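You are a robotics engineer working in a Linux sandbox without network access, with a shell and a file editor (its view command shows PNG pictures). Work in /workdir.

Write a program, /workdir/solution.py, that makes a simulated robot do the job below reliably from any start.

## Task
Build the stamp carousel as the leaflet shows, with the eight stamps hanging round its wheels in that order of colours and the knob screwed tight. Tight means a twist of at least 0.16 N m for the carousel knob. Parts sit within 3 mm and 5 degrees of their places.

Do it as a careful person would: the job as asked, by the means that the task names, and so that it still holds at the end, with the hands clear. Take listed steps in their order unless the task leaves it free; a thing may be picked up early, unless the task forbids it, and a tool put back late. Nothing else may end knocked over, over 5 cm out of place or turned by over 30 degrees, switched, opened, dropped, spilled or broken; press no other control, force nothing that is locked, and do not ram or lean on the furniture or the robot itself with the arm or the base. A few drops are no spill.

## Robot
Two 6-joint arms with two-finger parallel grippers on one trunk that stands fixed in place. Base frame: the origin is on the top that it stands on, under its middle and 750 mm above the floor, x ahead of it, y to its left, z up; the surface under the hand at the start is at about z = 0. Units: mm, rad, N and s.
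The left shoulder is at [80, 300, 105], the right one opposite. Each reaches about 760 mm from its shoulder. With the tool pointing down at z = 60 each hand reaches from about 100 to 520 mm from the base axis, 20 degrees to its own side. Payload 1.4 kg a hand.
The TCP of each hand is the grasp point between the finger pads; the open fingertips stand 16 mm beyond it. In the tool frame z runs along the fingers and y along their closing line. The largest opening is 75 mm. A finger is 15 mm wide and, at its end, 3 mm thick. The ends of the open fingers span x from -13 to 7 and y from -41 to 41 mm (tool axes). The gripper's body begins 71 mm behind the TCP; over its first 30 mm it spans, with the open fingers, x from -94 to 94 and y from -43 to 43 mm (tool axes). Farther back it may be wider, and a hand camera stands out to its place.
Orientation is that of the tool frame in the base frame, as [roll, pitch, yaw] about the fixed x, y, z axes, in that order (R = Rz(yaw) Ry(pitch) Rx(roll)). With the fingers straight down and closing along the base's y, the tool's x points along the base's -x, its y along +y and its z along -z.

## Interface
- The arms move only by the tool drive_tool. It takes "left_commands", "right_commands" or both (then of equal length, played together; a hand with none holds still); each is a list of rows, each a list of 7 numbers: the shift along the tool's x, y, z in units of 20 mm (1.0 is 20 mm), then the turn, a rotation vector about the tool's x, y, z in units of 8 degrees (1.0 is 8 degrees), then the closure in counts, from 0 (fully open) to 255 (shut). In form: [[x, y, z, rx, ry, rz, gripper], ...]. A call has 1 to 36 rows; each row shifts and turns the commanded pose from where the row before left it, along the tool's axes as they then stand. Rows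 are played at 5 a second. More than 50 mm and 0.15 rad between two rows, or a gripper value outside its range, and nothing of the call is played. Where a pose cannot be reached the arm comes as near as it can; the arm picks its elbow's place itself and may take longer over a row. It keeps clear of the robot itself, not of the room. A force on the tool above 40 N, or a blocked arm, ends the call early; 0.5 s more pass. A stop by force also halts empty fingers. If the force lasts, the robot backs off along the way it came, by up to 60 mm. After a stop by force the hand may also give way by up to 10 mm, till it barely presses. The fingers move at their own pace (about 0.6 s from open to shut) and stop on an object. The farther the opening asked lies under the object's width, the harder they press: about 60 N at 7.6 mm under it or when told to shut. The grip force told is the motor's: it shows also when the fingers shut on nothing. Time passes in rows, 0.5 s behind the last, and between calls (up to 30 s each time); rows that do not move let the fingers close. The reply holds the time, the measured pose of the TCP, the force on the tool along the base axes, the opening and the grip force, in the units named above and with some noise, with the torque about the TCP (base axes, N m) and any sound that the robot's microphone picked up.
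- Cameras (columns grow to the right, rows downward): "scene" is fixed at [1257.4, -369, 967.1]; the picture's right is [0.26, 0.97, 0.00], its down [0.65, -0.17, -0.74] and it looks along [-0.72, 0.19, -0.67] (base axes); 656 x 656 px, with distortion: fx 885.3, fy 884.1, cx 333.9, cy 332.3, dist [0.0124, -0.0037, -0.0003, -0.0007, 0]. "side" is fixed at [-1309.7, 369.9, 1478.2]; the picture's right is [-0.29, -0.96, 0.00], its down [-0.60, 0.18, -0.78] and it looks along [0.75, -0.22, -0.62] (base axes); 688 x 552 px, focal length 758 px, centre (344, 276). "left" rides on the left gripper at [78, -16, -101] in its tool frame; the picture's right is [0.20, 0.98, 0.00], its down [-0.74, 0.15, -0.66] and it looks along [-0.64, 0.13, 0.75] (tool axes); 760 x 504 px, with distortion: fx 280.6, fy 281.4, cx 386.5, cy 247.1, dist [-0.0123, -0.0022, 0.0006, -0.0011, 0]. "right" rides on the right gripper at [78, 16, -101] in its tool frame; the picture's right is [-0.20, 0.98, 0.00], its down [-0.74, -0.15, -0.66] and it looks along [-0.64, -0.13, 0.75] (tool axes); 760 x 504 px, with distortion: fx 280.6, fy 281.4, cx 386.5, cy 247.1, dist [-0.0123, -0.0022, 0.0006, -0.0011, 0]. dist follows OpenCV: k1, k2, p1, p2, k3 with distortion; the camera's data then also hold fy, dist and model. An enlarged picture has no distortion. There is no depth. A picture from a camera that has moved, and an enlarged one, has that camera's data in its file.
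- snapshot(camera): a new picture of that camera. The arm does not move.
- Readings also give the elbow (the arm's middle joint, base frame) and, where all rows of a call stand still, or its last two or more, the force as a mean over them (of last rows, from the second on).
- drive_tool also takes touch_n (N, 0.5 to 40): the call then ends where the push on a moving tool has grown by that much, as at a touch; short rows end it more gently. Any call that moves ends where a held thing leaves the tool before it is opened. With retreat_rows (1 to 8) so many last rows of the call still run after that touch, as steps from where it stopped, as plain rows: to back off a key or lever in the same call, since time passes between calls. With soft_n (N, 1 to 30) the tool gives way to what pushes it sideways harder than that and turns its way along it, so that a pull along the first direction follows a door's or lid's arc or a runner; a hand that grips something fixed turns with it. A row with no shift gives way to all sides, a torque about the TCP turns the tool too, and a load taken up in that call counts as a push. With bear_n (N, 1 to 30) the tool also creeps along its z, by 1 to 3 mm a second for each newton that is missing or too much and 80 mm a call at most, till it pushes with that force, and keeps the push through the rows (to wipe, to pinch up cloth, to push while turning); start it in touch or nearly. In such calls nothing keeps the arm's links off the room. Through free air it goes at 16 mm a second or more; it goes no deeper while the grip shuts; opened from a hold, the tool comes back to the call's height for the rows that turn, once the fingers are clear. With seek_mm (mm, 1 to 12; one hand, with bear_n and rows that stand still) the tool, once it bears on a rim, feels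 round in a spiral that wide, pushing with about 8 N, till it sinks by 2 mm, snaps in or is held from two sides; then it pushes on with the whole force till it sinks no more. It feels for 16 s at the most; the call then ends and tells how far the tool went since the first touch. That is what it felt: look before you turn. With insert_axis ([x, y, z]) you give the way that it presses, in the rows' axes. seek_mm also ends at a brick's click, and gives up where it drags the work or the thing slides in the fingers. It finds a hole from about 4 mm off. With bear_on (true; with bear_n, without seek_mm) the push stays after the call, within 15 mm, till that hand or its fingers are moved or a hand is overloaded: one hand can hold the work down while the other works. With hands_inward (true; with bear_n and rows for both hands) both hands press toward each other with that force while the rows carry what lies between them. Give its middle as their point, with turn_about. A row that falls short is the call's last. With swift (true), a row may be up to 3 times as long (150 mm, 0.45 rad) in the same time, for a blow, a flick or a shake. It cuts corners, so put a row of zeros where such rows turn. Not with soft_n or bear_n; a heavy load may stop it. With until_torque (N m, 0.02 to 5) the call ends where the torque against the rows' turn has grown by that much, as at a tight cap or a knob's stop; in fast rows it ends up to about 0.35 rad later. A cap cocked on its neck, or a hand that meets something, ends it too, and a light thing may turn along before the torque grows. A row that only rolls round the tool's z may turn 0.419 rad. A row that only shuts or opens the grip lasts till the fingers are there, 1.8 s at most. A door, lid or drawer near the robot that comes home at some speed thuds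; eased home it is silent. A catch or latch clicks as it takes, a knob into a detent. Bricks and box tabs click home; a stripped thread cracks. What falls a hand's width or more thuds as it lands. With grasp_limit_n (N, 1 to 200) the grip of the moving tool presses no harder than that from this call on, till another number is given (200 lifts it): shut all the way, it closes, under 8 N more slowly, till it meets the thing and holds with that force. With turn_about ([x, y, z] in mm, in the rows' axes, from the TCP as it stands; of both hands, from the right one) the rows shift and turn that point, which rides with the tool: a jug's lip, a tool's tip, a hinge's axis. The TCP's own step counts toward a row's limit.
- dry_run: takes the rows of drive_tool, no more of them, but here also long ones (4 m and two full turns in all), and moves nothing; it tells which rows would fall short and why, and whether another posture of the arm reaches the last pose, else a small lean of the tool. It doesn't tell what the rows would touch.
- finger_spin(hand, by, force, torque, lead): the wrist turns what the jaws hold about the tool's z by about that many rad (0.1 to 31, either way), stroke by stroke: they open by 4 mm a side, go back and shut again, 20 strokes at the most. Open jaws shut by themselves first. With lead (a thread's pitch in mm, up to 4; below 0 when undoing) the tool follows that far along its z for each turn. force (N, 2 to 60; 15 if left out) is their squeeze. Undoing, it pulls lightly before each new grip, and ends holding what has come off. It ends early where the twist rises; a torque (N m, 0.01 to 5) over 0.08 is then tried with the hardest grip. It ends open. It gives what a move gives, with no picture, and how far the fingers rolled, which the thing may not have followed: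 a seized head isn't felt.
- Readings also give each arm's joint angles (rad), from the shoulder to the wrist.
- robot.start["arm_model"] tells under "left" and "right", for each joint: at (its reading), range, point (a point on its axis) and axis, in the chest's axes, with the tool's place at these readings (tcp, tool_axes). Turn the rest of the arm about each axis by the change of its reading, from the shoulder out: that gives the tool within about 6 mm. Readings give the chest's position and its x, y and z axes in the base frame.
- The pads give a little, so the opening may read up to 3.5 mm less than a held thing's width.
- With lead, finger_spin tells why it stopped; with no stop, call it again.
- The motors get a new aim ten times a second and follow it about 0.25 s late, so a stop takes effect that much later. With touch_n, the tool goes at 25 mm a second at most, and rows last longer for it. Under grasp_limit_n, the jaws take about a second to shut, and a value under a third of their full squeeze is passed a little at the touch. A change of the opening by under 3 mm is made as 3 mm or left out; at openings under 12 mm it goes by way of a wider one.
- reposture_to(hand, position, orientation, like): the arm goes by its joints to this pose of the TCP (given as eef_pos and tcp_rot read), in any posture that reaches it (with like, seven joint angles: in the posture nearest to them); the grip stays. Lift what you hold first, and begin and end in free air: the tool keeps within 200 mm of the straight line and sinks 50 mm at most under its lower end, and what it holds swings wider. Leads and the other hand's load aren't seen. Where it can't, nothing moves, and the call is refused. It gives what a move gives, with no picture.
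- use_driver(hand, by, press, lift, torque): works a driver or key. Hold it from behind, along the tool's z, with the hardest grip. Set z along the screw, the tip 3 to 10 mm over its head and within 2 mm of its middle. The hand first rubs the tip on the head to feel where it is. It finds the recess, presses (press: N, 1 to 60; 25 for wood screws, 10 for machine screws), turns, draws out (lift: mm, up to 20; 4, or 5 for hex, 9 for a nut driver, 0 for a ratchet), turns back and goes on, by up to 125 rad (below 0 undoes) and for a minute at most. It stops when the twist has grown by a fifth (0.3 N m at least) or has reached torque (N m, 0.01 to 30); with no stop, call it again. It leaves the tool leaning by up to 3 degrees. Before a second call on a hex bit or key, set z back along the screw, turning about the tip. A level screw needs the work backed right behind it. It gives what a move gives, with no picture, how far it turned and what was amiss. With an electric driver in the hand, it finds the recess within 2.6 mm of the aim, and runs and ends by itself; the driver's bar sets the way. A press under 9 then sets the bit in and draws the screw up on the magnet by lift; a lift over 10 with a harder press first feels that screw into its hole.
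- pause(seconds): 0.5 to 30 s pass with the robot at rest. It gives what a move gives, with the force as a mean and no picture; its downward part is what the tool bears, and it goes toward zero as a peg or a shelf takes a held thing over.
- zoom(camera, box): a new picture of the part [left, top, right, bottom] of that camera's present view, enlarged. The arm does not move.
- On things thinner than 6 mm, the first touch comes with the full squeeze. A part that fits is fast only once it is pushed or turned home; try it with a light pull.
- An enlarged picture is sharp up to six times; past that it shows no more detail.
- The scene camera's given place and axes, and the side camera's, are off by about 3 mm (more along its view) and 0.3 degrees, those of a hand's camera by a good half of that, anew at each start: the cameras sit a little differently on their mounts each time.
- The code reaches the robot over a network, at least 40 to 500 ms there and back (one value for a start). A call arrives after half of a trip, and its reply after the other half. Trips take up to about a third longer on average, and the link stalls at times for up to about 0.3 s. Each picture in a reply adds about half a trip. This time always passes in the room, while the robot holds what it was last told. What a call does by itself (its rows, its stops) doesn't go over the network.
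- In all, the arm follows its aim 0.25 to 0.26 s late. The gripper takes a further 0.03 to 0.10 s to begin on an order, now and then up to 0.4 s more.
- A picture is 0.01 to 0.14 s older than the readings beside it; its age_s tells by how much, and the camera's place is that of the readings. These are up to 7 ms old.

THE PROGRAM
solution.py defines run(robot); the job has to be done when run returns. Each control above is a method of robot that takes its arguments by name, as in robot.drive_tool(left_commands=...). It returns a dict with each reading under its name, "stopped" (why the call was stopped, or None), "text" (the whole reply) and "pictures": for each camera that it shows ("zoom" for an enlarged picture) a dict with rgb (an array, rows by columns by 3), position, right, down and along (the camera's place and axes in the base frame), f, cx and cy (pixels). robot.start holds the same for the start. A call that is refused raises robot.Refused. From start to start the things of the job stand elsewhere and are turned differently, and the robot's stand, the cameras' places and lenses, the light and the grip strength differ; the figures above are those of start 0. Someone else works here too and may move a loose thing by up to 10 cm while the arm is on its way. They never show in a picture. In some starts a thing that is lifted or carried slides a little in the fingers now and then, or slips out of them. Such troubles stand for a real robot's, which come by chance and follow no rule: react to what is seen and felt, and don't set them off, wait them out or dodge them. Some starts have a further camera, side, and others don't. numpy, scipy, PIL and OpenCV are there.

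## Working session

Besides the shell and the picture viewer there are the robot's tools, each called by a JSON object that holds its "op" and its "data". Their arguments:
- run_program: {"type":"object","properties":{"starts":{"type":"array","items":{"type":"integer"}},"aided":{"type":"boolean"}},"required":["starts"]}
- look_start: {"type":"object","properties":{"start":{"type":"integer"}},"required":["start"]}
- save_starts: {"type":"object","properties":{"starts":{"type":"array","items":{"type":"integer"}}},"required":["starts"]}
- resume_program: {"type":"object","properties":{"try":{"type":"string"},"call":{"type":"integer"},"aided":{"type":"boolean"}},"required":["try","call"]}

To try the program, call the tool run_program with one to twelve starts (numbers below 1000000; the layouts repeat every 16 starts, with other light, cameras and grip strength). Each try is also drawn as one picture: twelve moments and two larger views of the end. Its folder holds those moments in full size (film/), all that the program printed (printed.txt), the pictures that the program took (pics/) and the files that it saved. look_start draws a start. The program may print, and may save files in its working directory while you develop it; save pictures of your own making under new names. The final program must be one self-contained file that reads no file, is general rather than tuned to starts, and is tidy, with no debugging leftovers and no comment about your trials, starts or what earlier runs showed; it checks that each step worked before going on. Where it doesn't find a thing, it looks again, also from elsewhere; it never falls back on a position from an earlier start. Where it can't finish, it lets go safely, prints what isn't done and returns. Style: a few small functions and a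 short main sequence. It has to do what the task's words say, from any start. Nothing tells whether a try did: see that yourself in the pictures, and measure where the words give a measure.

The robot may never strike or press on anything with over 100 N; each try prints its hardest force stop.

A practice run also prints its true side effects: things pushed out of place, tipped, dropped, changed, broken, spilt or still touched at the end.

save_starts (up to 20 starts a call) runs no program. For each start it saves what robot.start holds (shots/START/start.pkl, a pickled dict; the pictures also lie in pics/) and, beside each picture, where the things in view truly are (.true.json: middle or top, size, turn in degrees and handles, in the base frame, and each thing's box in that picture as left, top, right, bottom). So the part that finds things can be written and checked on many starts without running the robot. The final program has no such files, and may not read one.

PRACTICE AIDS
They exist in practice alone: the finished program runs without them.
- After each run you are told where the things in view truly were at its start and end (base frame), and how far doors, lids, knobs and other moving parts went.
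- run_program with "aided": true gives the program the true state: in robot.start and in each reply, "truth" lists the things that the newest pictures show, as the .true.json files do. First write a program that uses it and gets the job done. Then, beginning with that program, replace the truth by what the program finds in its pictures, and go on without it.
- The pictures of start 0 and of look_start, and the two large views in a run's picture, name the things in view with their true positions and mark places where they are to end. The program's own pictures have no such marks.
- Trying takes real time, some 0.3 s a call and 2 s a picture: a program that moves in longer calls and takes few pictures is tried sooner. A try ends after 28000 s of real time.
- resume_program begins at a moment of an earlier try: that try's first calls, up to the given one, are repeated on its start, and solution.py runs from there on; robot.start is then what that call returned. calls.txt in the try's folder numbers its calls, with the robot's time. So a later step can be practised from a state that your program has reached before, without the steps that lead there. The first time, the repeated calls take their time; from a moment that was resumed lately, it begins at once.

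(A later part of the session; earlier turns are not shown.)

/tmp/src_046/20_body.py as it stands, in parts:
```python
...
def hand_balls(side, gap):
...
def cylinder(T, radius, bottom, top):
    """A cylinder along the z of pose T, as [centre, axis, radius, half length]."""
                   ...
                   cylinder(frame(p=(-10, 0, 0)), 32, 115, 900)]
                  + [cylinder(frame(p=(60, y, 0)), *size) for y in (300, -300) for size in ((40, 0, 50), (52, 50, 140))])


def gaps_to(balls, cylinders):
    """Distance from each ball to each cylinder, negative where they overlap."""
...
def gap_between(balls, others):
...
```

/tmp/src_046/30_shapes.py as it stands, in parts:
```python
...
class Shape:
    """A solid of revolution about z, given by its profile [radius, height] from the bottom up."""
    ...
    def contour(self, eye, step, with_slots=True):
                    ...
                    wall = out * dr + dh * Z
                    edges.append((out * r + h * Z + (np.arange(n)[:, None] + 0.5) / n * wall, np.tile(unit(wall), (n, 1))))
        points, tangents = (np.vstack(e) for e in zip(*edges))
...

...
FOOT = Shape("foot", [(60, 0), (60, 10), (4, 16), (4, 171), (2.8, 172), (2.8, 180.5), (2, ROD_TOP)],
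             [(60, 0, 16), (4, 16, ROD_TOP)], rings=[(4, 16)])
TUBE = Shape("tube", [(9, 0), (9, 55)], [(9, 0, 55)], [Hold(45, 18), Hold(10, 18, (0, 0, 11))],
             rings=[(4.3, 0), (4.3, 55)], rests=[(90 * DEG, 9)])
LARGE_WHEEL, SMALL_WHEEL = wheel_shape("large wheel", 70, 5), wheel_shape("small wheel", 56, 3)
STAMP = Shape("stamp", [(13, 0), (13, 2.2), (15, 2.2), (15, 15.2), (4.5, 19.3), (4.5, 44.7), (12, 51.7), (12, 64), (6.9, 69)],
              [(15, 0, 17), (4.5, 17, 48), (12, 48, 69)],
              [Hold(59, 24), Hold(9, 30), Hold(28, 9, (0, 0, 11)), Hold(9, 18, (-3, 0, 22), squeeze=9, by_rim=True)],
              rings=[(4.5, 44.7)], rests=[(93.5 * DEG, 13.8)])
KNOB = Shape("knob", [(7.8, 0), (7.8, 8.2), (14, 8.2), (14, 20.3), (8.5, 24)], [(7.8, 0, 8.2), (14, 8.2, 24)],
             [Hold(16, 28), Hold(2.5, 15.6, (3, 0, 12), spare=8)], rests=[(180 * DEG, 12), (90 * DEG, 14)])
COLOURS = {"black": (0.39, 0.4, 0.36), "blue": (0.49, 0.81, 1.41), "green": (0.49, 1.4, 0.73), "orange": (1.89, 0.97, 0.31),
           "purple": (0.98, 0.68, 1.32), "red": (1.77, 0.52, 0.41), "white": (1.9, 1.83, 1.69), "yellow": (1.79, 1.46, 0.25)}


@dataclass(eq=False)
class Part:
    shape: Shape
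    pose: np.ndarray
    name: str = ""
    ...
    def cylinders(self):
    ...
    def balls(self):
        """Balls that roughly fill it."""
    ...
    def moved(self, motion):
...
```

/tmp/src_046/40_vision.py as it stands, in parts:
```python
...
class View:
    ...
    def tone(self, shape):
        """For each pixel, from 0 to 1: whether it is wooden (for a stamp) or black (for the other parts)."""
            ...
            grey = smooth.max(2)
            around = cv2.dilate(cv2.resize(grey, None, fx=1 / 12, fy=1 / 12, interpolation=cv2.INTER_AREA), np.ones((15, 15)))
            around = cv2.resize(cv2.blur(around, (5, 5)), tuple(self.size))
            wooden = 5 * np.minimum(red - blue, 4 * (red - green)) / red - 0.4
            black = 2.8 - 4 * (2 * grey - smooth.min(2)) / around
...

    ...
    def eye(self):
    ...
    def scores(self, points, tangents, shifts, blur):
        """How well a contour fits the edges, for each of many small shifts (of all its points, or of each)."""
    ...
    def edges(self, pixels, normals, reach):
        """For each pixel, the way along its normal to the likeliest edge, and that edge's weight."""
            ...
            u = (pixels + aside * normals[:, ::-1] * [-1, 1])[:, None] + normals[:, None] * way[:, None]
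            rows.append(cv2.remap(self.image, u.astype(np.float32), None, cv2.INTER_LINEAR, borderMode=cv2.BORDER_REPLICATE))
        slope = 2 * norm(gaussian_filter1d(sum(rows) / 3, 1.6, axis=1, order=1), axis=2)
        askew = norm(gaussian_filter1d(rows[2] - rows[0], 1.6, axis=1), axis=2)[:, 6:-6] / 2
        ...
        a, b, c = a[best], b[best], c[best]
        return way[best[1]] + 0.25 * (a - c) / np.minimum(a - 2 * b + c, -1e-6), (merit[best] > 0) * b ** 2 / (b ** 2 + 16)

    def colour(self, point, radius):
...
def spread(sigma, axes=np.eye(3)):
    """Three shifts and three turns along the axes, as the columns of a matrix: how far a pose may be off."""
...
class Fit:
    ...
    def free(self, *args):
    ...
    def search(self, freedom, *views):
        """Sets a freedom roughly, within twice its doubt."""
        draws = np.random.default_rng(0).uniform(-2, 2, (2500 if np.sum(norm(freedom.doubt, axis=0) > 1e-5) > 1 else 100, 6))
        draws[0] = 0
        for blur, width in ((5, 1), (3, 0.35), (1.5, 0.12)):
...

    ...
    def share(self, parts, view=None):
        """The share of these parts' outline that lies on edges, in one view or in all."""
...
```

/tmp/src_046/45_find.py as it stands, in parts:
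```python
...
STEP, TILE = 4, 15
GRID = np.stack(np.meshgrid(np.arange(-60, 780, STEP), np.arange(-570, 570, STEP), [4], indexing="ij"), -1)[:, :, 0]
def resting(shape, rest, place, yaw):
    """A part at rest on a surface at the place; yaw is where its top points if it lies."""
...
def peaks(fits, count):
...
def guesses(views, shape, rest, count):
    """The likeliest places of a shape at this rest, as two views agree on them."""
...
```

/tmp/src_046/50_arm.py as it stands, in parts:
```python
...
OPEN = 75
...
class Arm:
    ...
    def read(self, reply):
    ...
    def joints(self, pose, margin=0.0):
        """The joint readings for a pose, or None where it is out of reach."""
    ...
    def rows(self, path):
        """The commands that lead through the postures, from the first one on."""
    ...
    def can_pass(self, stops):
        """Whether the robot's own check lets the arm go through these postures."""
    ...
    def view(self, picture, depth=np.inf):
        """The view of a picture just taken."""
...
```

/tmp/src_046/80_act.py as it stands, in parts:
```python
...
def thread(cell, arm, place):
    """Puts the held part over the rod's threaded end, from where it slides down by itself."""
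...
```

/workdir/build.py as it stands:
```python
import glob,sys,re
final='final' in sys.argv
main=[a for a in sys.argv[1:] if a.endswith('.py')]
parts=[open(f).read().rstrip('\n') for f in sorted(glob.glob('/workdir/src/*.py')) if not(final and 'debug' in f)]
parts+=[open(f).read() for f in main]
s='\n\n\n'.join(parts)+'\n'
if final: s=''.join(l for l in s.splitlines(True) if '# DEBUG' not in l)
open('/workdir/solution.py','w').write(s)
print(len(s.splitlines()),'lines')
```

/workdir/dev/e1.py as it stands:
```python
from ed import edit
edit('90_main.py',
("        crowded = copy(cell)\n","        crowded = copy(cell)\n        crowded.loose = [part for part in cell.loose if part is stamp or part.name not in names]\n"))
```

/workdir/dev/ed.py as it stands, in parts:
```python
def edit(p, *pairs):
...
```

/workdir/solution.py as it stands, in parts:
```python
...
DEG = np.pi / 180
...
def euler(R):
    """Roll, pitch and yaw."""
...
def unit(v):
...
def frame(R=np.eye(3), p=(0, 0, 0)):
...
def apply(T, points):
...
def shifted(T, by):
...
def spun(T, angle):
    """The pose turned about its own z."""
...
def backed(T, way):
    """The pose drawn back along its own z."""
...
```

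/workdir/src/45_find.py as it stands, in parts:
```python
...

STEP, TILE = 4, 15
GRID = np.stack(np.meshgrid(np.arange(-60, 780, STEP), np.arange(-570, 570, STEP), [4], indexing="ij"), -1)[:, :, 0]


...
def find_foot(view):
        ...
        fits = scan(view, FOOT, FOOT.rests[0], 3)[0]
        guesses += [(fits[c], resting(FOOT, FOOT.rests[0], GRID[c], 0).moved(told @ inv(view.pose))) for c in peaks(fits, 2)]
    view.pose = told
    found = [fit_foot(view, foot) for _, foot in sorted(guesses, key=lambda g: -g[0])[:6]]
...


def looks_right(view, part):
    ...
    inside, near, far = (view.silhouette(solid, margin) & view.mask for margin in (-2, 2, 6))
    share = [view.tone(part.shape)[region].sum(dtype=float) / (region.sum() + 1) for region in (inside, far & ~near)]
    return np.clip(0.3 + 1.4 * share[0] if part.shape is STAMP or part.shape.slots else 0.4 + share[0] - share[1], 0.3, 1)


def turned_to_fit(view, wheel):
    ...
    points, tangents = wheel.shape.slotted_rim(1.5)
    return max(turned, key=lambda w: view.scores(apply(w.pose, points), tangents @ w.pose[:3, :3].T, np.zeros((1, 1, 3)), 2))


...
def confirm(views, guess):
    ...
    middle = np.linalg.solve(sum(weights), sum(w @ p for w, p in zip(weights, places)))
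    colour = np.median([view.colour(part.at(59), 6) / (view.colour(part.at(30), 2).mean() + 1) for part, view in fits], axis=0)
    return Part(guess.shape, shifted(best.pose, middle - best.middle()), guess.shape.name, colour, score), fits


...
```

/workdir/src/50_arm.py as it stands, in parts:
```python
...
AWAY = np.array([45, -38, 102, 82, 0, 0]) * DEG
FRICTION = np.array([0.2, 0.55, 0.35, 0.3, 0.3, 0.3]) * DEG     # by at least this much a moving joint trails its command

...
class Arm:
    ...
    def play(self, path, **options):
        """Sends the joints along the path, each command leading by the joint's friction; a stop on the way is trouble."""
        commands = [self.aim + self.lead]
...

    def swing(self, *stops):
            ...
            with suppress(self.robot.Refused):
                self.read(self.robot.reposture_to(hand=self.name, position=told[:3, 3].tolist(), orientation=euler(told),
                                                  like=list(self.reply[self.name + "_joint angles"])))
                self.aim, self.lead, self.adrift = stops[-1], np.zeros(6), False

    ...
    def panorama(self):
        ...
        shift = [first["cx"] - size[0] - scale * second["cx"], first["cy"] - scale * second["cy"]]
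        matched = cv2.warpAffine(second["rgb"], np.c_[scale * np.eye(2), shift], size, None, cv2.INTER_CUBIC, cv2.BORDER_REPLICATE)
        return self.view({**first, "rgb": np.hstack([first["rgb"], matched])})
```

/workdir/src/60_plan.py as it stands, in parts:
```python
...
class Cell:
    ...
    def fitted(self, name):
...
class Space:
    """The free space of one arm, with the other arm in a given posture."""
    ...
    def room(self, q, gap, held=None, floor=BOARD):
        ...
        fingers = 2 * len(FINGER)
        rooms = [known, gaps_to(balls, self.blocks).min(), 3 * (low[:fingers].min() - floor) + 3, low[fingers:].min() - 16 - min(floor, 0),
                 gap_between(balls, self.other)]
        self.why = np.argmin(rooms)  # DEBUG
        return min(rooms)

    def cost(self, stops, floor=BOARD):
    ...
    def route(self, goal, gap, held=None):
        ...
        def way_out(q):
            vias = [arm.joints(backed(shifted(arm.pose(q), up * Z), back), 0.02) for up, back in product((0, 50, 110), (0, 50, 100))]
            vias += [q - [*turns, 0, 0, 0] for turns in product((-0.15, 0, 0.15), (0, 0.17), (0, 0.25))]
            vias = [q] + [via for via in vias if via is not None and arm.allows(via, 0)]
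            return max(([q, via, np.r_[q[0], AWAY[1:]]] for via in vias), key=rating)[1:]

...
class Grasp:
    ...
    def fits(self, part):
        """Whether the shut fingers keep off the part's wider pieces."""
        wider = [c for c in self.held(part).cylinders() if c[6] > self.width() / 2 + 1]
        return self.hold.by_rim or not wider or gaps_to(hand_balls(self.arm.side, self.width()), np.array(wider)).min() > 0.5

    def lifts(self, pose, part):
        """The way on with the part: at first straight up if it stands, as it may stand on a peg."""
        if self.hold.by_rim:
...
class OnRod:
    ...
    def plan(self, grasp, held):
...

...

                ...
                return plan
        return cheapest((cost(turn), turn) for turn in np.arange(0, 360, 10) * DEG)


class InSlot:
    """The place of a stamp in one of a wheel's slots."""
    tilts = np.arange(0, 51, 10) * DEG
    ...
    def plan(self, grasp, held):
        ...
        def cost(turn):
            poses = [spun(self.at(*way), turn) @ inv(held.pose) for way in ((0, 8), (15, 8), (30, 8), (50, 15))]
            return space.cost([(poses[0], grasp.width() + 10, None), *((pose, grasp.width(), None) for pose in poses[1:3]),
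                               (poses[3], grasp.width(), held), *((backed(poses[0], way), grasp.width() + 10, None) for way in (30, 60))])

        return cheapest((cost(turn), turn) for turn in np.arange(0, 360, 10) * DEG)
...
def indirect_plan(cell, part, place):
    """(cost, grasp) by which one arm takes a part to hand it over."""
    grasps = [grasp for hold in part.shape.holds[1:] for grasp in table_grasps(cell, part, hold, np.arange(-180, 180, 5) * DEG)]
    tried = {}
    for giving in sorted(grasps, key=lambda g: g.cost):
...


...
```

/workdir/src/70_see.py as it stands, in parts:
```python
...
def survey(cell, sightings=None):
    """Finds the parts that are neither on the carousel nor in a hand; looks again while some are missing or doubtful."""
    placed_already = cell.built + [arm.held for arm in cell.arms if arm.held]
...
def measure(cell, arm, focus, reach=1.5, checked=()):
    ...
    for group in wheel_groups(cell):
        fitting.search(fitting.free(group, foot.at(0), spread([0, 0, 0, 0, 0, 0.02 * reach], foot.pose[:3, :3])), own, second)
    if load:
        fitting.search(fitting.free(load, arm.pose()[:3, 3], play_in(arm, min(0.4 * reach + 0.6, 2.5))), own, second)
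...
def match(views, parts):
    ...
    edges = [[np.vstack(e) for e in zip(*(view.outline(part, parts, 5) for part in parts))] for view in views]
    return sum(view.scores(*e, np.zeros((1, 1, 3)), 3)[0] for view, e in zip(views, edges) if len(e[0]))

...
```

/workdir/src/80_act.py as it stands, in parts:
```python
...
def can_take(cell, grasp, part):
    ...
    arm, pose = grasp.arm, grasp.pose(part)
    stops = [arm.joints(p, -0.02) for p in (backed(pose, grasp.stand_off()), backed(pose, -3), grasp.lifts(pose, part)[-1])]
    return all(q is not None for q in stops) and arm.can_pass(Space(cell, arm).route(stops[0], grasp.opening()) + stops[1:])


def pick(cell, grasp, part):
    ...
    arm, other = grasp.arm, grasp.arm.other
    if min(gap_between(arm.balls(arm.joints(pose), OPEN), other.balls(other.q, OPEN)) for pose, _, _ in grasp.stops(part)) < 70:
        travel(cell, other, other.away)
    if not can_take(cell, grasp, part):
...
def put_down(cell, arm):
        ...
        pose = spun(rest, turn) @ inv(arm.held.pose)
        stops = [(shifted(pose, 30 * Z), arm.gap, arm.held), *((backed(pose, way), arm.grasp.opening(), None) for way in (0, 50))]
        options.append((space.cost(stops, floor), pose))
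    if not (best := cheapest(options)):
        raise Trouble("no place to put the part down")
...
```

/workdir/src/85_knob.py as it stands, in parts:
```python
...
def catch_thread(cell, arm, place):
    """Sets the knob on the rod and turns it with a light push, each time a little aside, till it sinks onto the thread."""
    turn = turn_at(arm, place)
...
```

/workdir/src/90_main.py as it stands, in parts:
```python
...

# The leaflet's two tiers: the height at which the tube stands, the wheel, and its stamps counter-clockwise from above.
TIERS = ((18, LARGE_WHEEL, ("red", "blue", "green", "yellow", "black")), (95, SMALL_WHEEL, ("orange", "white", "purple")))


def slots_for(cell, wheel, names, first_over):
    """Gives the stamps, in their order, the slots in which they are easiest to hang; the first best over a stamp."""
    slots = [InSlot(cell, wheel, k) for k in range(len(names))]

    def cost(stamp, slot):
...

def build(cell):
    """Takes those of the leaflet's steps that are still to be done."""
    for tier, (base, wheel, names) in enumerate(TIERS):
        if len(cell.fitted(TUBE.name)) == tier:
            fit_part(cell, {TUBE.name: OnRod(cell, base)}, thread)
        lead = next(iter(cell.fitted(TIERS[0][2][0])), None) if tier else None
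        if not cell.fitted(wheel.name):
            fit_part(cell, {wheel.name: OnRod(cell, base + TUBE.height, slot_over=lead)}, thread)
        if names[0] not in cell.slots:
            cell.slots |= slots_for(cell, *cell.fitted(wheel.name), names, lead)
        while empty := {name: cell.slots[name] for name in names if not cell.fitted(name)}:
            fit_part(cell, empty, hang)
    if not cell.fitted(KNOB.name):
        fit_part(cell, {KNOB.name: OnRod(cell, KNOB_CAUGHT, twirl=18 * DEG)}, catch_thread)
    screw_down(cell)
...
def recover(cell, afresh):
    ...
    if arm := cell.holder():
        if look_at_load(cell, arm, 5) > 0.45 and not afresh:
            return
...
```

```bash
cd /workdir && cp -r src /tmp/src_047pre && python3 - <<'EOF'
import sys; sys.path.insert(0,'dev')
from ed import edit
edit('20_body.py',
("""                  + [cylinder(frame(p=(60, y, 0)), *size) for y in (300, -300) for size in ((40, 0, 50), (52, 50, 140))])""",
"""                  + [cylinder(frame(p=(60, y, 0)), *size)
                     for y in (300, -300) for size in ((40, 0, 50), (52, 50, 140))])"""))
edit('30_shapes.py',
("""                    edges.append((out * r + h * Z + (np.arange(n)[:, None] + 0.5) / n * wall, np.tile(unit(wall), (n, 1))))""",
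"""                    along = (np.arange(n)[:, None] + 0.5) / n
                    edges.append((out * r + h * Z + along * wall, np.tile(unit(wall), (n, 1))))"""),
("""STAMP = Shape("stamp", [(13, 0), (13, 2.2), (15, 2.2), (15, 15.2), (4.5, 19.3), (4.5, 44.7), (12, 51.7), (12, 64), (6.9, 69)],
""","""STAMP = Shape("stamp",
              [(13, 0), (13, 2.2), (15, 2.2), (15, 15.2), (4.5, 19.3), (4.5, 44.7), (12, 51.7), (12, 64), (6.9, 69)],
"""),
(("COLOURS = {","\n\n\n@dataclass(eq"),
"""COLOURS = {"black": (0.39, 0.4, 0.36), "blue": (0.49, 0.81, 1.41), "green": (0.49, 1.4, 0.73),
           "orange": (1.89, 0.97, 0.31), "purple": (0.98, 0.68, 1.32), "red": (1.77, 0.52, 0.41),
           "white": (1.9, 1.83, 1.69), "yellow": (1.79, 1.46, 0.25)}    # red, green and blue, against the neck's wood"""))
edit('40_vision.py',
("""            around = cv2.dilate(cv2.resize(grey, None, fx=1 / 12, fy=1 / 12, interpolation=cv2.INTER_AREA), np.ones((15, 15)))
            around = cv2.resize(cv2.blur(around, (5, 5)), tuple(self.size))
""","""            small = cv2.resize(grey, None, fx=1 / 12, fy=1 / 12, interpolation=cv2.INTER_AREA)
            around = cv2.resize(cv2.blur(cv2.dilate(small, np.ones((15, 15))), (5, 5)), tuple(self.size))
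"""),
("""            rows.append(cv2.remap(self.image, u.astype(np.float32), None, cv2.INTER_LINEAR, borderMode=cv2.BORDER_REPLICATE))
""","""            rows.append(cv2.remap(self.image, np.float32(u), None, cv2.INTER_LINEAR, borderMode=cv2.BORDER_REPLICATE))
"""),
("""        return way[best[1]] + 0.25 * (a - c) / np.minimum(a - 2 * b + c, -1e-6), (merit[best] > 0) * b ** 2 / (b ** 2 + 16)
""","""        peak = way[best[1]] + 0.25 * (a - c) / np.minimum(a - 2 * b + c, -1e-6)
        return peak, (merit[best] > 0) * b ** 2 / (b ** 2 + 16)
"""),
("""        draws = np.random.default_rng(0).uniform(-2, 2, (2500 if np.sum(norm(freedom.doubt, axis=0) > 1e-5) > 1 else 100, 6))
""","""        several_ways = np.sum(norm(freedom.doubt, axis=0) > 1e-5) > 1
        draws = np.random.default_rng(0).uniform(-2, 2, (2500 if several_ways else 100, 6))
"""))
edit('45_find.py',
("""        guesses += [(fits[c], resting(FOOT, FOOT.rests[0], GRID[c], 0).moved(told @ inv(view.pose))) for c in peaks(fits, 2)]
""","""        for peak in peaks(fits, 2):
            guesses.append((fits[peak], resting(FOOT, FOOT.rests[0], GRID[peak], 0).moved(told @ inv(view.pose))))
"""),
("""    share = [view.tone(part.shape)[region].sum(dtype=float) / (region.sum() + 1) for region in (inside, far & ~near)]
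    return np.clip(0.3 + 1.4 * share[0] if part.shape is STAMP or part.shape.slots else 0.4 + share[0] - share[1], 0.3, 1)
""","""    own, around = (view.tone(part.shape)[area].sum(dtype=float) / (area.sum() + 1) for area in (inside, far & ~near))
    return np.clip(0.3 + 1.4 * own if part.shape is STAMP or part.shape.slots else 0.4 + own - around, 0.3, 1)
"""),
("""    return max(turned, key=lambda w: view.scores(apply(w.pose, points), tangents @ w.pose[:3, :3].T, np.zeros((1, 1, 3)), 2))
""","""    return max(turned, key=lambda w: view.scores(apply(w.pose, points), tangents @ w.pose[:3, :3].T, UNSHIFTED, 2))
"""),
("""STEP, TILE = 4, 15
""","""STEP, TILE = 4, 15
UNSHIFTED = np.zeros((1, 1, 3))
"""),
("""    colour = np.median([view.colour(part.at(59), 6) / (view.colour(part.at(30), 2).mean() + 1) for part, view in fits], axis=0)
""","""    colour = np.median([v.colour(part.at(59), 6) / (v.colour(part.at(30), 2).mean() + 1) for part, v in fits], axis=0)
"""))
edit('50_arm.py',
("""FRICTION = np.array([0.2, 0.55, 0.35, 0.3, 0.3, 0.3]) * DEG     # by at least this much a moving joint trails its command""",
"""FRICTION = np.array([0.2, 0.55, 0.35, 0.3, 0.3, 0.3]) * DEG     # at least so far a moving joint trails its command"""),
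('''"""Sends the joints along the path, each command leading by the joint's friction; a stop on the way is trouble."""''',
'''"""Sends the joints along the path, each command leading by the joint's friction; a stop is trouble."""'''),
("""                self.read(self.robot.reposture_to(hand=self.name, position=told[:3, 3].tolist(), orientation=euler(told),
                                                  like=list(self.reply[self.name + "_joint angles"])))
""","""                self.read(self.robot.reposture_to(hand=self.name, like=list(self.reply[self.name + "_joint angles"]),
                                                  position=told[:3, 3].tolist(), orientation=euler(told)))
"""),
("""        matched = cv2.warpAffine(second["rgb"], np.c_[scale * np.eye(2), shift], size, None, cv2.INTER_CUBIC, cv2.BORDER_REPLICATE)
""","""        warp = np.c_[scale * np.eye(2), shift]
        matched = cv2.warpAffine(second["rgb"], warp, size, flags=cv2.INTER_CUBIC, borderMode=cv2.BORDER_REPLICATE)
"""))
edit('60_plan.py',
("""        rooms = [known, gaps_to(balls, self.blocks).min(), 3 * (low[:fingers].min() - floor) + 3, low[fingers:].min() - 16 - min(floor, 0),
                 gap_between(balls, self.other)]
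        self.why = np.argmin(rooms)  # DEBUG
        return min(rooms)
""","""        above = min(3 * (low[:fingers].min() - floor) + 3, low[fingers:].min() - 16 - min(floor, 0))
        return min(known, above, gaps_to(balls, self.blocks).min(), gap_between(balls, self.other))
"""),
("""            vias = [arm.joints(backed(shifted(arm.pose(q), up * Z), back), 0.02) for up, back in product((0, 50, 110), (0, 50, 100))]
""","""            vias = [arm.joints(backed(shifted(arm.pose(q), up * Z), back), 0.02)
                    for up, back in product((0, 50, 110), (0, 50, 100))]
"""),
("""        wider = [c for c in self.held(part).cylinders() if c[6] > self.width() / 2 + 1]
        return self.hold.by_rim or not wider or gaps_to(hand_balls(self.arm.side, self.width()), np.array(wider)).min() > 0.5
""","""        wider = [c for c in self.held(part).cylinders() if c[6] > self.width() / 2 + 1]
        if self.hold.by_rim or not wider:
            return True
        return gaps_to(hand_balls(self.arm.side, self.width()), np.array(wider)).min() > 0.5
"""),
("""            poses = [spun(self.at(*way), turn) @ inv(held.pose) for way in ((0, 8), (15, 8), (30, 8), (50, 15))]
            return space.cost([(poses[0], grasp.width() + 10, None), *((pose, grasp.width(), None) for pose in poses[1:3]),
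                               (poses[3], grasp.width(), held), *((backed(poses[0], way), grasp.width() + 10, None) for way in (30, 60))])
""","""            poses = [spun(self.at(*way), turn) @ inv(held.pose) for way in ((50, 15), (30, 8), (15, 8), (0, 8))]
            way_in = [(pose, grasp.width(), held if pose is poses[0] else None) for pose in poses[:3]]
            way_out = [(backed(poses[3], way), grasp.width() + 10, None) for way in (0, 30, 60)]
            return space.cost(way_out[:1] + way_in[::-1] + way_out[1:])
"""),
("""    grasps = [grasp for hold in part.shape.holds[1:] for grasp in table_grasps(cell, part, hold, np.arange(-180, 180, 5) * DEG)]
""","""    tilts = np.arange(-180, 180, 5) * DEG
    grasps = [grasp for hold in part.shape.holds[1:] for grasp in table_grasps(cell, part, hold, tilts)]
"""))
edit('70_see.py',
('''"""Finds the parts that are neither on the carousel nor in a hand; looks again while some are missing or doubtful."""''',
'''"""Finds the parts that are neither on the carousel nor in a hand; looks again while any is missing or doubtful."""'''),
("""        fitting.search(fitting.free(group, foot.at(0), spread([0, 0, 0, 0, 0, 0.02 * reach], foot.pose[:3, :3])), own, second)
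""","""        spin = spread([0, 0, 0, 0, 0, 0.02 * reach], foot.pose[:3, :3])
        fitting.search(fitting.free(group, foot.at(0), spin), own, second)
"""),
("view.scores(*e, np.zeros((1, 1, 3)), 3)","view.scores(*e, UNSHIFTED, 3)"))
edit('80_act.py',
("""    stops = [arm.joints(p, -0.02) for p in (backed(pose, grasp.stand_off()), backed(pose, -3), grasp.lifts(pose, part)[-1])]
    return all(q is not None for q in stops) and arm.can_pass(Space(cell, arm).route(stops[0], grasp.opening()) + stops[1:])
""","""    poses = backed(pose, grasp.stand_off()), backed(pose, -3), grasp.lifts(pose, part)[-1]
    stops = [arm.joints(p, -0.02) for p in poses]
    if any(q is None for q in stops):
        return False
    return arm.can_pass(Space(cell, arm).route(stops[0], grasp.opening()) + stops[1:])
"""),
("""    if min(gap_between(arm.balls(arm.joints(pose), OPEN), other.balls(other.q, OPEN)) for pose, _, _ in grasp.stops(part)) < 70:
""","""    swept = np.vstack([arm.balls(arm.joints(pose), OPEN) for pose, _, _ in grasp.stops(part)])
    if gap_between(swept, other.balls(other.q, OPEN)) < 70:
"""),
("""        stops = [(shifted(pose, 30 * Z), arm.gap, arm.held), *((backed(pose, way), arm.grasp.opening(), None) for way in (0, 50))]
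        options.append((space.cost(stops, floor), pose))
""","""        way_out = [(backed(pose, way), arm.grasp.opening(), None) for way in (0, 50)]
        options.append((space.cost([(shifted(pose, 30 * Z), arm.gap, arm.held), *way_out], floor), pose))
"""))
edit('85_knob.py',
('''"""Sets the knob on the rod and turns it with a light push, each time a little aside, till it sinks onto the thread."""''',
'''"""Sets the knob on the rod and turns it with a light push, each time a little aside, till the thread takes it."""'''))
edit('90_main.py',
(("# The leaflet's two tiers","\n\n\ndef slots_for"),
"""# The leaflet's two tiers: the height at which the tube stands, the wheel, and its stamps counter-clockwise from above.
# The first stamp of the upper tier hangs over the first of the lower one.
TIERS = ((18, LARGE_WHEEL, ("red", "blue", "green", "yellow", "black")),
         (95, SMALL_WHEEL, ("orange", "white", "purple")))"""),
(("def build(cell)","    if not cell.fitted(KNOB.name)"),
'''def build(cell):
    """Takes those of the leaflet's steps that are still to be done."""
    first_below = None
    for tier, (base, wheel, names) in enumerate(TIERS):
        if len(cell.fitted(TUBE.name)) == tier:
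            fit_part(cell, {TUBE.name: OnRod(cell, base)}, thread)
        if not cell.fitted(wheel.name):
            fit_part(cell, {wheel.name: OnRod(cell, base + TUBE.height, slot_over=first_below)}, thread)
        if names[0] not in cell.slots:
            cell.slots |= slots_for(cell, *cell.fitted(wheel.name), names, first_below)
        while empty := {name: cell.slots[name] for name in names if not cell.fitted(name)}:
            fit_part(cell, empty, hang)
        first_below, = cell.fitted(names[0])
'''))
EOF
grep -n -v "# DEBUG" src/[1-8]*.py src/90*.py | awk -F: '{l=$0; sub(/^[^:]*:[^:]*:/,"",l); if (length(l)>120) print $1":"$2, length(l)}' | tr '\n' ' '; grep -n "why\|least" dev/p2.py dev/p1.py | head; python3 build.py && python3 -c "
import solution"
```

```text
2097 lines
```

```bash
cd /workdir && python3 - <<'EOF'
import sys; sys.path.insert(0,'dev')
from ed import edit
edit('60_plan.py',
(("            poses = [spun(self.at(*way), turn) @ inv(held.pose) for way in ((50, 15)","\n        return cheapest((cost(turn), turn) for turn in np.arange(0, 360, 10) * DEG)\n\n\ndef direct"),
"""            inside, *entering, before = (spun(self.at(*way), turn) @ inv(held.pose)
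                                         for way in ((0, 8), (15, 8), (30, 8), (50, 15)))
            way_in = [(pose, grasp.width(), None) for pose in entering] + [(before, grasp.width(), held)]
            way_out = [(backed(inside, way), grasp.width() + 10, None) for way in (0, 30, 60)]
            return space.cost(way_out + way_in)
"""))
EOF
cat > dev/undef.py <<'EOF'
import symtable,builtins,sys,ast
src=open('/workdir/solution.py').read()
top=symtable.symtable(src,'s','exec')
defined={s.get_name() for s in top.get_symbols() if s.is_assigned() or s.is_imported() or s.is_namespace()}
used=set()
def walk(t):
    for s in t.get_symbols():
        if s.is_referenced() and (s.is_global() or t is top): used.add(s.get_name())
        if t is not top and t.get_type()=='function' and s.is_local() and not s.is_referenced() and not s.is_free() and s.get_name() not in('_','self') and not any(s.get_name() in [x.get_name() for x in c.get_symbols()] for c in t.get_children()): print('unused local',t.get_name(),s.get_name())
    for c in t.get_children(): walk(c)
walk(top)
print('undefined',used-defined-set(dir(builtins)))
print('unused',defined-used)
attrs={n.attr for n in ast.walk(ast.parse(src)) if isinstance(n,ast.Attribute) and isinstance(n.ctx,ast.Load)}
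for c in ast.walk(ast.parse(src)):
    if isinstance(c,ast.ClassDef):
        for f in c.body:
            if isinstance(f,ast.FunctionDef) and f.name not in attrs and not f.name.startswith('__'): print('unused method',c.name,f.name)
EOF
python3 build.py final && python3 dev/undef.py; python3 build.py && python3 dev/undef.py | tail -2; sed -n 245,258p src/60_plan.py; cp -r src /tmp/src_047
```

```text
1981 lines
unused local hides heights
unused local genexpr .0
unused local genexpr .0
unused local sketch turn
unused local genexpr .0
unused local genexpr .0
unused local genexpr .0
unused local outlines view
unused local outlines step_px
unused local outlines placed_now
unused local genexpr .0
unused local genexpr .0
unused local genexpr .0
unused local genexpr .0
unused local genexpr .0
unused local guesses yaw
unused local genexpr .0
unused local genexpr .0
unused local genexpr .0
unused local genexpr .0
unused local rows closure
unused local genexpr .0
unused local genexpr .0
unused local __init__ robot
unused local fitted name
unused local genexpr .0
unused local __init__ without
unused local genexpr .0
unused local genexpr .0
unused local genexpr .0
unused local genexpr .0
unused local genexpr .0
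unused local stops part
unused local lifts pose
unused local pick_cost eye
unused local genexpr .0
unused local genexpr .0
unused local genexpr .0
unused local genexpr .0
unused local cost inside
unused local genexpr .0
unused local genexpr .0
unused local genexpr .0
unused local genexpr .0
unused local genexpr .0
unused local indirect_plan tilts
unused local perch_for way
unused local genexpr .0
unused local survey placed_already
unused local genexpr .0
unused local genexpr .0
unused local spot fitted
unused local look_at_load cell
unused local genexpr .0
unused local misplaced common
unused local genexpr .0
unused local genexpr .0
unused local genexpr .0
unused local genexpr .0
unused local lambda turn
unused local genexpr .0
unused local genexpr .0
unused local widest_stroke tilt
unused local widest_stroke facing
unused local genexpr .0
unused local genexpr .0
unused local genexpr .0
unused local genexpr .0
unused local genexpr .0
unused local genexpr .0
unused local genexpr .0
undefined set()
unused {'run'}
2098 lines
undefined set()
unused {'run', 'load_state'}

        def cost(turn):
            inside, *entering, before = (spun(self.at(*way), turn) @ inv(held.pose)
                                         for way in ((0, 8), (15, 8), (30, 8), (50, 15)))
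            way_in = [(pose, grasp.width(), None) for pose in entering] + [(before, grasp.width(), held)]
            way_out = [(backed(inside, way), grasp.width() + 10, None) for way in (0, 30, 60)]
            return space.cost(way_out + way_in)

        return cheapest((cost(turn), turn) for turn in np.arange(0, 360, 10) * DEG)


def direct_plan(cell, part, place):
    """(cost, grasp) by which one arm takes the part from the table to its place."""
    if not part.upright():
```

```bash
cd /workdir && sed -i 's/look_at_load(cell, /look_at_load(/' src/*.py && grep -n "look_at_load" src/*.py | cut -c1-110 && python3 build.py && python3 -c "import solution" && rm -rf /tmp/src_047 && cp -r src /tmp/src_047
```

```text
src/70_see.py:139:def look_at_load(arm, reach=2.0):
src/80_act.py:62:    look_at_load(arm)
src/80_act.py:87:    look_at_load(giver)
src/80_act.py:95:    look_at_load(taking.arm)
src/90_main.py:84:        if look_at_load(arm, 5) > 0.45 and not afresh:
2098 lines
```

{"op": "run_program", "data": {"starts": [2008,2010,2018,2020,2023], "aided": true}}

```text
start 2008: the program ran to its end; ended at 1627 s after 1213 calls; force stops 0; side effects: none; picture: runs/047_start2008/film.png
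truly, at the start (base frame, mm): carousel foot middle [365.0, -43.0, 91.0], turned -67.0 degrees; spacer tube middle [125.0, 53.0, 36.0], turned 66.0 degrees; large stamp wheel middle [251.0, 179.0, 19.0], turned -59.0 degrees; urgent stamp middle [449.0, -210.0, 43.0], turned -39.0 degrees; shipped stamp middle [144.0, 2.0, 43.0], turned -86.0 degrees; checked stamp middle [459.0, -302.0, 43.0], turned -39.0 degrees; draft stamp middle [173.0, 67.0, 43.0], turned -45.0 degrees; void stamp middle [36.0, 169.0, 14.0], turned -137.0 degrees; spacer tube middle [615.0, -220.0, 36.0], turned 168.0 degrees; small stamp wheel middle [581.0, -114.0, 19.0], turned -123.0 degrees; filed stamp middle [205.0, -16.0, 43.0], turned 75.0 degrees; received stamp middle [409.0, -261.0, 43.0], turned -39.0 degrees; export stamp middle [500.0, -251.0, 43.0], turned -39.0 degrees; carousel knob middle [696.0, -257.0, 12.0], turned 54.0 degrees; tape roll middle [403.0, 382.0, 24.0], turned -135.0 degrees; right stamp board middle [528.0, -216.0, 12.0], turned -39.0 degrees
truly, at the end (base frame, mm): carousel foot middle [366.0, -43.0, 91.0], turned -68.0 degrees; spacer tube middle [366.0, -43.0, 123.0], turned 106.0 degrees; large stamp wheel middle [367.0, -43.0, 84.0], turned -107.0 degrees; urgent stamp middle [398.0, -85.0, 65.0], turned -11.0 degrees; shipped stamp middle [415.0, -26.0, 65.0], turned -92.0 degrees; checked stamp middle [365.0, 10.0, 65.0], turned -32.0 degrees; draft stamp middle [315.0, -28.0, 65.0], turned -50.0 degrees; void stamp middle [337.0, -86.0, 65.0], turned -46.0 degrees; spacer tube middle [366.0, -43.0, 46.0], turned -104.0 degrees; small stamp wheel middle [366.0, -43.0, 161.0], turned -85.0 degrees; filed stamp middle [388.0, -75.0, 142.0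], turned 91.0 degrees; received stamp middle [383.0, -6.0, 142.0], turned 16.0 degrees; export stamp middle [327.0, -47.0, 142.0], turned -29.0 degrees; carousel knob middle [366.0, -43.0, 185.0], turned 88.0 degrees; left stamp board middle [205.0, 99.0, 12.0], turned -45.0 degrees; tape roll middle [403.0, 382.0, 24.0], turned -135.0 degrees
Trouble: the left arm was stopped: the part slipped out of its fingers
The carousel is built and its knob is tight.

start 2010: the program ran to its end; ended at 1552 s after 859 calls; force stops 0; side effects: none; picture: runs/047_start2010/film.png
truly, at the start (base frame, mm): carousel foot middle [378.0, 160.0, 91.0], turned -111.0 degrees; spacer tube middle [257.0, 502.0, 28.0], turned -107.0 degrees; large stamp wheel middle [424.0, 347.0, 19.0], turned 10.0 degrees; urgent stamp middle [291.0, -46.0, 43.0], turned -85.0 degrees; shipped stamp middle [135.0, 317.0, 14.0], turned 80.0 degrees; checked stamp middle [232.0, -115.0, 43.0], turned -85.0 degrees; draft stamp middle [264.0, 319.0, 43.0], turned -71.0 degrees; void stamp middle [307.0, 400.0, 43.0], turned 159.0 degrees; spacer tube middle [272.0, -177.0, 36.0], turned -85.0 degrees; small stamp wheel middle [441.0, -22.0, 19.0], turned -8.0 degrees; filed stamp middle [249.0, 386.0, 43.0], turned 7.0 degrees; received stamp middle [384.0, -132.0, 43.0], turned -17.0 degrees; export stamp middle [436.0, -197.0, 43.0], turned -71.0 degrees; carousel knob middle [466.0, -122.0, 20.0], turned -32.0 degrees; ballpoint pen middle [321.0, -270.0, 4.0], turned -172.0 degrees; left stamp board middle [365.0, 375.0, 12.0], turned -90.0 degrees
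truly, at the end (base frame, mm): carousel foot middle [378.0, 160.0, 91.0], turned -111.0 degrees; spacer tube middle [232.0, 518.0, 28.0], turned -88.0 degrees; large stamp wheel middle [378.0, 160.0, 84.0], turned -35.0 degrees; urgent stamp middle [377.0, 212.0, 65.0], turned -44.0 degrees; shipped stamp middle [328.0, 175.0, 65.0], turned 70.0 degrees; checked stamp middle [348.0, 117.0, 65.0], turned -77.0 degrees; draft stamp middle [409.0, 118.0, 65.0], turned -132.0 degrees; void stamp middle [473.0, 599.0, 14.0], turned -2.0 degrees; spacer tube middle [378.0, 160.0, 46.0], turned -26.0 degrees; small stamp wheel middle [441.0, -22.0, 19.0], turned -8.0 degrees; filed stamp middle [220.0, 397.0, 43.0], turned 11.0 degrees; received stamp middle [384.0, -132.0, 43.0], turned -17.0 degrees; export stamp middle [436.0, -197.0, 43.0], turned -71.0 degrees; carousel knob middle [466.0, -122.0, 20.0], turned -32.0 degrees; left stamp board middle [336.0, 392.0, 12.0], turned -87.0 degrees; right stamp board middle [341.0, -106.0, 12.0], turned -86.0 degrees
truly, parts that move: file cover turns from 0 (shut) to 178 (open) degrees: -0 at the start, -0 to -0 on the way, -0 at the end
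Trouble: the left arm was stopped: the part slipped out of its fingers
Trouble: the left arm was stopped: the part slipped out of its fingers
Trouble: a part is not where it was
Trouble: black: not to be seen
Trouble: black: not to be seen
Not done (black: not to be seen). Not fitted: tube, small wheel, black, orange, purple, white, knob. The knob may not be tight.

start 2018: the program ran to its end; ended at 1836 s after 1152 calls; force stops 0; side effects: none; picture: runs/047_start2018/film.png
truly, at the start (base frame, mm): carousel foot middle [371.0, -48.0, 91.0], turned -47.0 degrees; spacer tube middle [82.0, 131.0, 28.0], turned 122.0 degrees; large stamp wheel middle [313.0, 123.0, 19.0], turned 135.0 degrees; urgent stamp middle [443.0, -225.0, 43.0], turned -41.0 degrees; shipped stamp middle [173.0, -25.0, 43.0], turned -45.0 degrees; checked stamp middle [450.0, -316.0, 43.0], turned -41.0 degrees; draft stamp middle [173.0, 67.0, 43.0], turned -45.0 degrees; void stamp middle [109.0, 68.0, 43.0], turned -62.0 degrees; spacer tube middle [645.0, -92.0, 8.0], turned -39.0 degrees; small stamp wheel middle [547.0, -164.0, 19.0], turned -41.0 degrees; filed stamp middle [214.0, 6.0, 43.0], turned -112.0 degrees; received stamp middle [400.0, -274.0, 43.0], turned -41.0 degrees; export stamp middle [492.0, -267.0, 43.0], turned -41.0 degrees; carousel knob middle [704.0, -240.0, 12.0], turned -129.0 degrees; tape roll middle [403.0, 382.0, 24.0], turned -135.0 degrees; right stamp board middle [521.0, -233.0, 12.0], turned -41.0 degrees
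truly, at the end (base frame, mm): carousel foot middle [371.0, -48.0, 91.0], turned -47.0 degrees; spacer tube middle [370.0, -48.0, 46.0], turned 49.0 degrees; large stamp wheel middle [370.0, -48.0, 84.0], turned 88.0 degrees; urgent stamp middle [327.0, -77.0, 65.0], turned -22.0 degrees; shipped stamp middle [385.0, -98.0, 65.0], turned -63.0 degrees; checked stamp middle [423.0, -50.0, 65.0], turned -58.0 degrees; draft stamp middle [388.0, 1.0, 65.0], turned 56.0 degrees; void stamp middle [329.0, -16.0, 65.0], turned -27.0 degrees; spacer tube middle [371.0, -48.0, 123.0], turned -57.0 degrees; small stamp wheel middle [371.0, -48.0, 161.0], turned -59.0 degrees; filed stamp middle [338.0, -68.0, 142.0], turned -138.0 degrees; received stamp middle [404.0, -67.0, 142.0], turned -31.0 degrees; export stamp middle [370.0, -9.0, 142.0], turned 4.0 degrees; carousel knob middle [757.0, -313.0, 12.0], turned -129.0 degrees; left stamp board middle [205.0, 99.0, 12.0], turned -45.0 degrees; tape roll middle [403.0, 382.0, 24.0], turned -135.0 degrees
Trouble: the left arm was stopped: stopped in row 5 (left hand): the held thing left the tool; the commanded pose is now the measured one
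Trouble: the left arm was stopped: the part slipped out of its fingers
Trouble: a part is not where it was
Trouble: knob: not to be reached
Trouble: knob: not to be reached
Trouble: knob: not to be reached
Not done (knob: not to be reached). Not fitted: knob. The knob may not be tight.

start 2020: the program ran to its end; ended at 1665 s after 1161 calls; force stops 0; side effects: none; picture: runs/047_start2020/film.png
truly, at the start (base frame, mm): carousel foot middle [271.0, 133.0, 91.0], turned -177.0 degrees; spacer tube middle [254.0, 459.0, 28.0], turned 148.0 degrees; large stamp wheel middle [421.0, 320.0, 19.0], turned 7.0 degrees; urgent stamp middle [284.0, -68.0, 43.0], turned -93.0 degrees; shipped stamp middle [186.0, 279.0, 43.0], turned 16.0 degrees; checked stamp middle [215.0, -129.0, 43.0], turned -93.0 degrees; draft stamp middle [265.0, 256.0, 43.0], turned 72.0 degrees; void stamp middle [315.0, 291.0, 43.0], turned 85.0 degrees; spacer tube middle [246.0, -196.0, 36.0], turned -93.0 degrees; small stamp wheel middle [415.0, -69.0, 19.0], turned -6.0 degrees; filed stamp middle [219.0, 331.0, 43.0], turned -101.0 degrees; received stamp middle [219.0, -64.0, 43.0], turned -93.0 degrees; export stamp middle [430.0, -213.0, 43.0], turned -25.0 degrees; carousel knob middle [373.0, -274.0, 12.0], turned 74.0 degrees; left stamp board middle [315.0, 325.0, 12.0], turned -90.0 degrees; ballpoint pen middle [271.0, -320.0, 4.0], turned -172.0 degrees
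truly, at the end (base frame, mm): carousel foot middle [270.0, 133.0, 91.0], turned -177.0 degrees; spacer tube middle [270.0, 133.0, 123.0], turned 78.0 degrees; large stamp wheel middle [271.0, 133.0, 84.0], turned -12.0 degrees; urgent stamp middle [249.0, 182.0, 65.0], turned -100.0 degrees; shipped stamp middle [219.0, 127.0, 65.0], turned -5.0 degrees; checked stamp middle [260.0, 82.0, 65.0], turned -55.0 degrees; draft stamp middle [316.0, 107.0, 65.0], turned 49.0 degrees; void stamp middle [309.0, 167.0, 65.0], turned -4.0 degrees; spacer tube middle [270.0, 133.0, 46.0], turned -7.0 degrees; small stamp wheel middle [271.0, 134.0, 161.0], turned -35.0 degrees; filed stamp middle [254.0, 167.0, 142.0], turned -178.0 degrees; received stamp middle [248.0, 102.0, 142.0], turned -91.0 degrees; export stamp middle [308.0, 130.0, 142.0], turned 6.0 degrees; carousel knob middle [270.0, 133.0, 185.0], turned 118.0 degrees; left stamp board middle [315.0, 325.0, 12.0], turned -90.0 degrees; right stamp board middle [325.0, -135.0, 12.0], turned -94.0 degrees
truly, parts that move: file cover turns from 0 (shut) to 178 (open) degrees: -0 at the start, -0 to -0 on the way, -0 at the end
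The carousel is built and its knob is tight.

start 2023: the program ran to its end; ended at 1280 s after 513 calls; force stops 0; side effects: none; picture: runs/047_start2023/film.png
truly, at the start (base frame, mm): carousel foot middle [313.0, -4.0, 91.0], turned -94.0 degrees; spacer tube middle [241.0, 269.0, 36.0], turned 99.0 degrees; large stamp wheel middle [388.0, 184.0, 19.0], turned 2.0 degrees; urgent stamp middle [437.0, -314.0, 43.0], turned -133.0 degrees; shipped stamp middle [205.0, 160.0, 43.0], turned -90.0 degrees; checked stamp middle [193.0, -268.0, 43.0], turned -80.0 degrees; draft stamp middle [255.0, 318.0, 43.0], turned 26.0 degrees; void stamp middle [85.0, 167.0, 14.0], turned 78.0 degrees; spacer tube middle [391.0, -307.0, 36.0], turned 17.0 degrees; small stamp wheel middle [398.0, -189.0, 19.0], turned -148.0 degrees; filed stamp middle [270.0, 160.0, 43.0], turned -90.0 degrees; received stamp middle [181.0, -204.0, 43.0], turned -80.0 degrees; export stamp middle [257.0, -256.0, 43.0], turned -80.0 degrees; carousel knob middle [329.0, -316.0, 20.0], turned -80.0 degrees; left stamp board middle [315.0, 225.0, 12.0], turned -90.0 degrees; right stamp board middle [301.0, -248.0, 12.0], turned -80.0 degrees
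truly, at the end (base frame, mm): carousel foot middle [313.0, -4.0, 91.0], turned -94.0 degrees; spacer tube middle [241.0, 269.0, 36.0], turned 99.0 degrees; large stamp wheel middle [349.0, 180.0, 27.0], turned 5.0 degrees; urgent stamp middle [437.0, -314.0, 43.0], turned -133.0 degrees; shipped stamp middle [204.0, 160.0, 43.0], turned -90.0 degrees; checked stamp middle [193.0, -268.0, 43.0], turned -80.0 degrees; draft stamp middle [255.0, 318.0, 43.0], turned 26.0 degrees; void stamp middle [85.0, 167.0, 14.0], turned 78.0 degrees; spacer tube middle [314.0, -3.0, 46.0], turned 93.0 degrees; small stamp wheel middle [398.0, -189.0, 19.0], turned -148.0 degrees; filed stamp middle [269.0, 159.0, 44.0], turned -89.0 degrees; received stamp middle [181.0, -204.0, 43.0], turned -80.0 degrees; export stamp middle [257.0, -256.0, 43.0], turned -80.0 degrees; carousel knob middle [329.0, -316.0, 20.0], turned -80.0 degrees; right stamp board middle [301.0, -248.0, 12.0], turned -80.0 degrees; left stamp board middle [315.0, 225.0, 12.0], turned -90.0 degrees
Trouble: the left arm was stopped: the part slipped out of its fingers
Trouble: large wheel: not to be seen
Trouble: large wheel: not to be seen
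Trouble: large wheel: not to be seen
Not done (large wheel: not to be seen). Not fitted: tube, large wheel, small wheel, black, blue, green, orange, purple, red, white, yellow, knob. The knob may not be tight.
```

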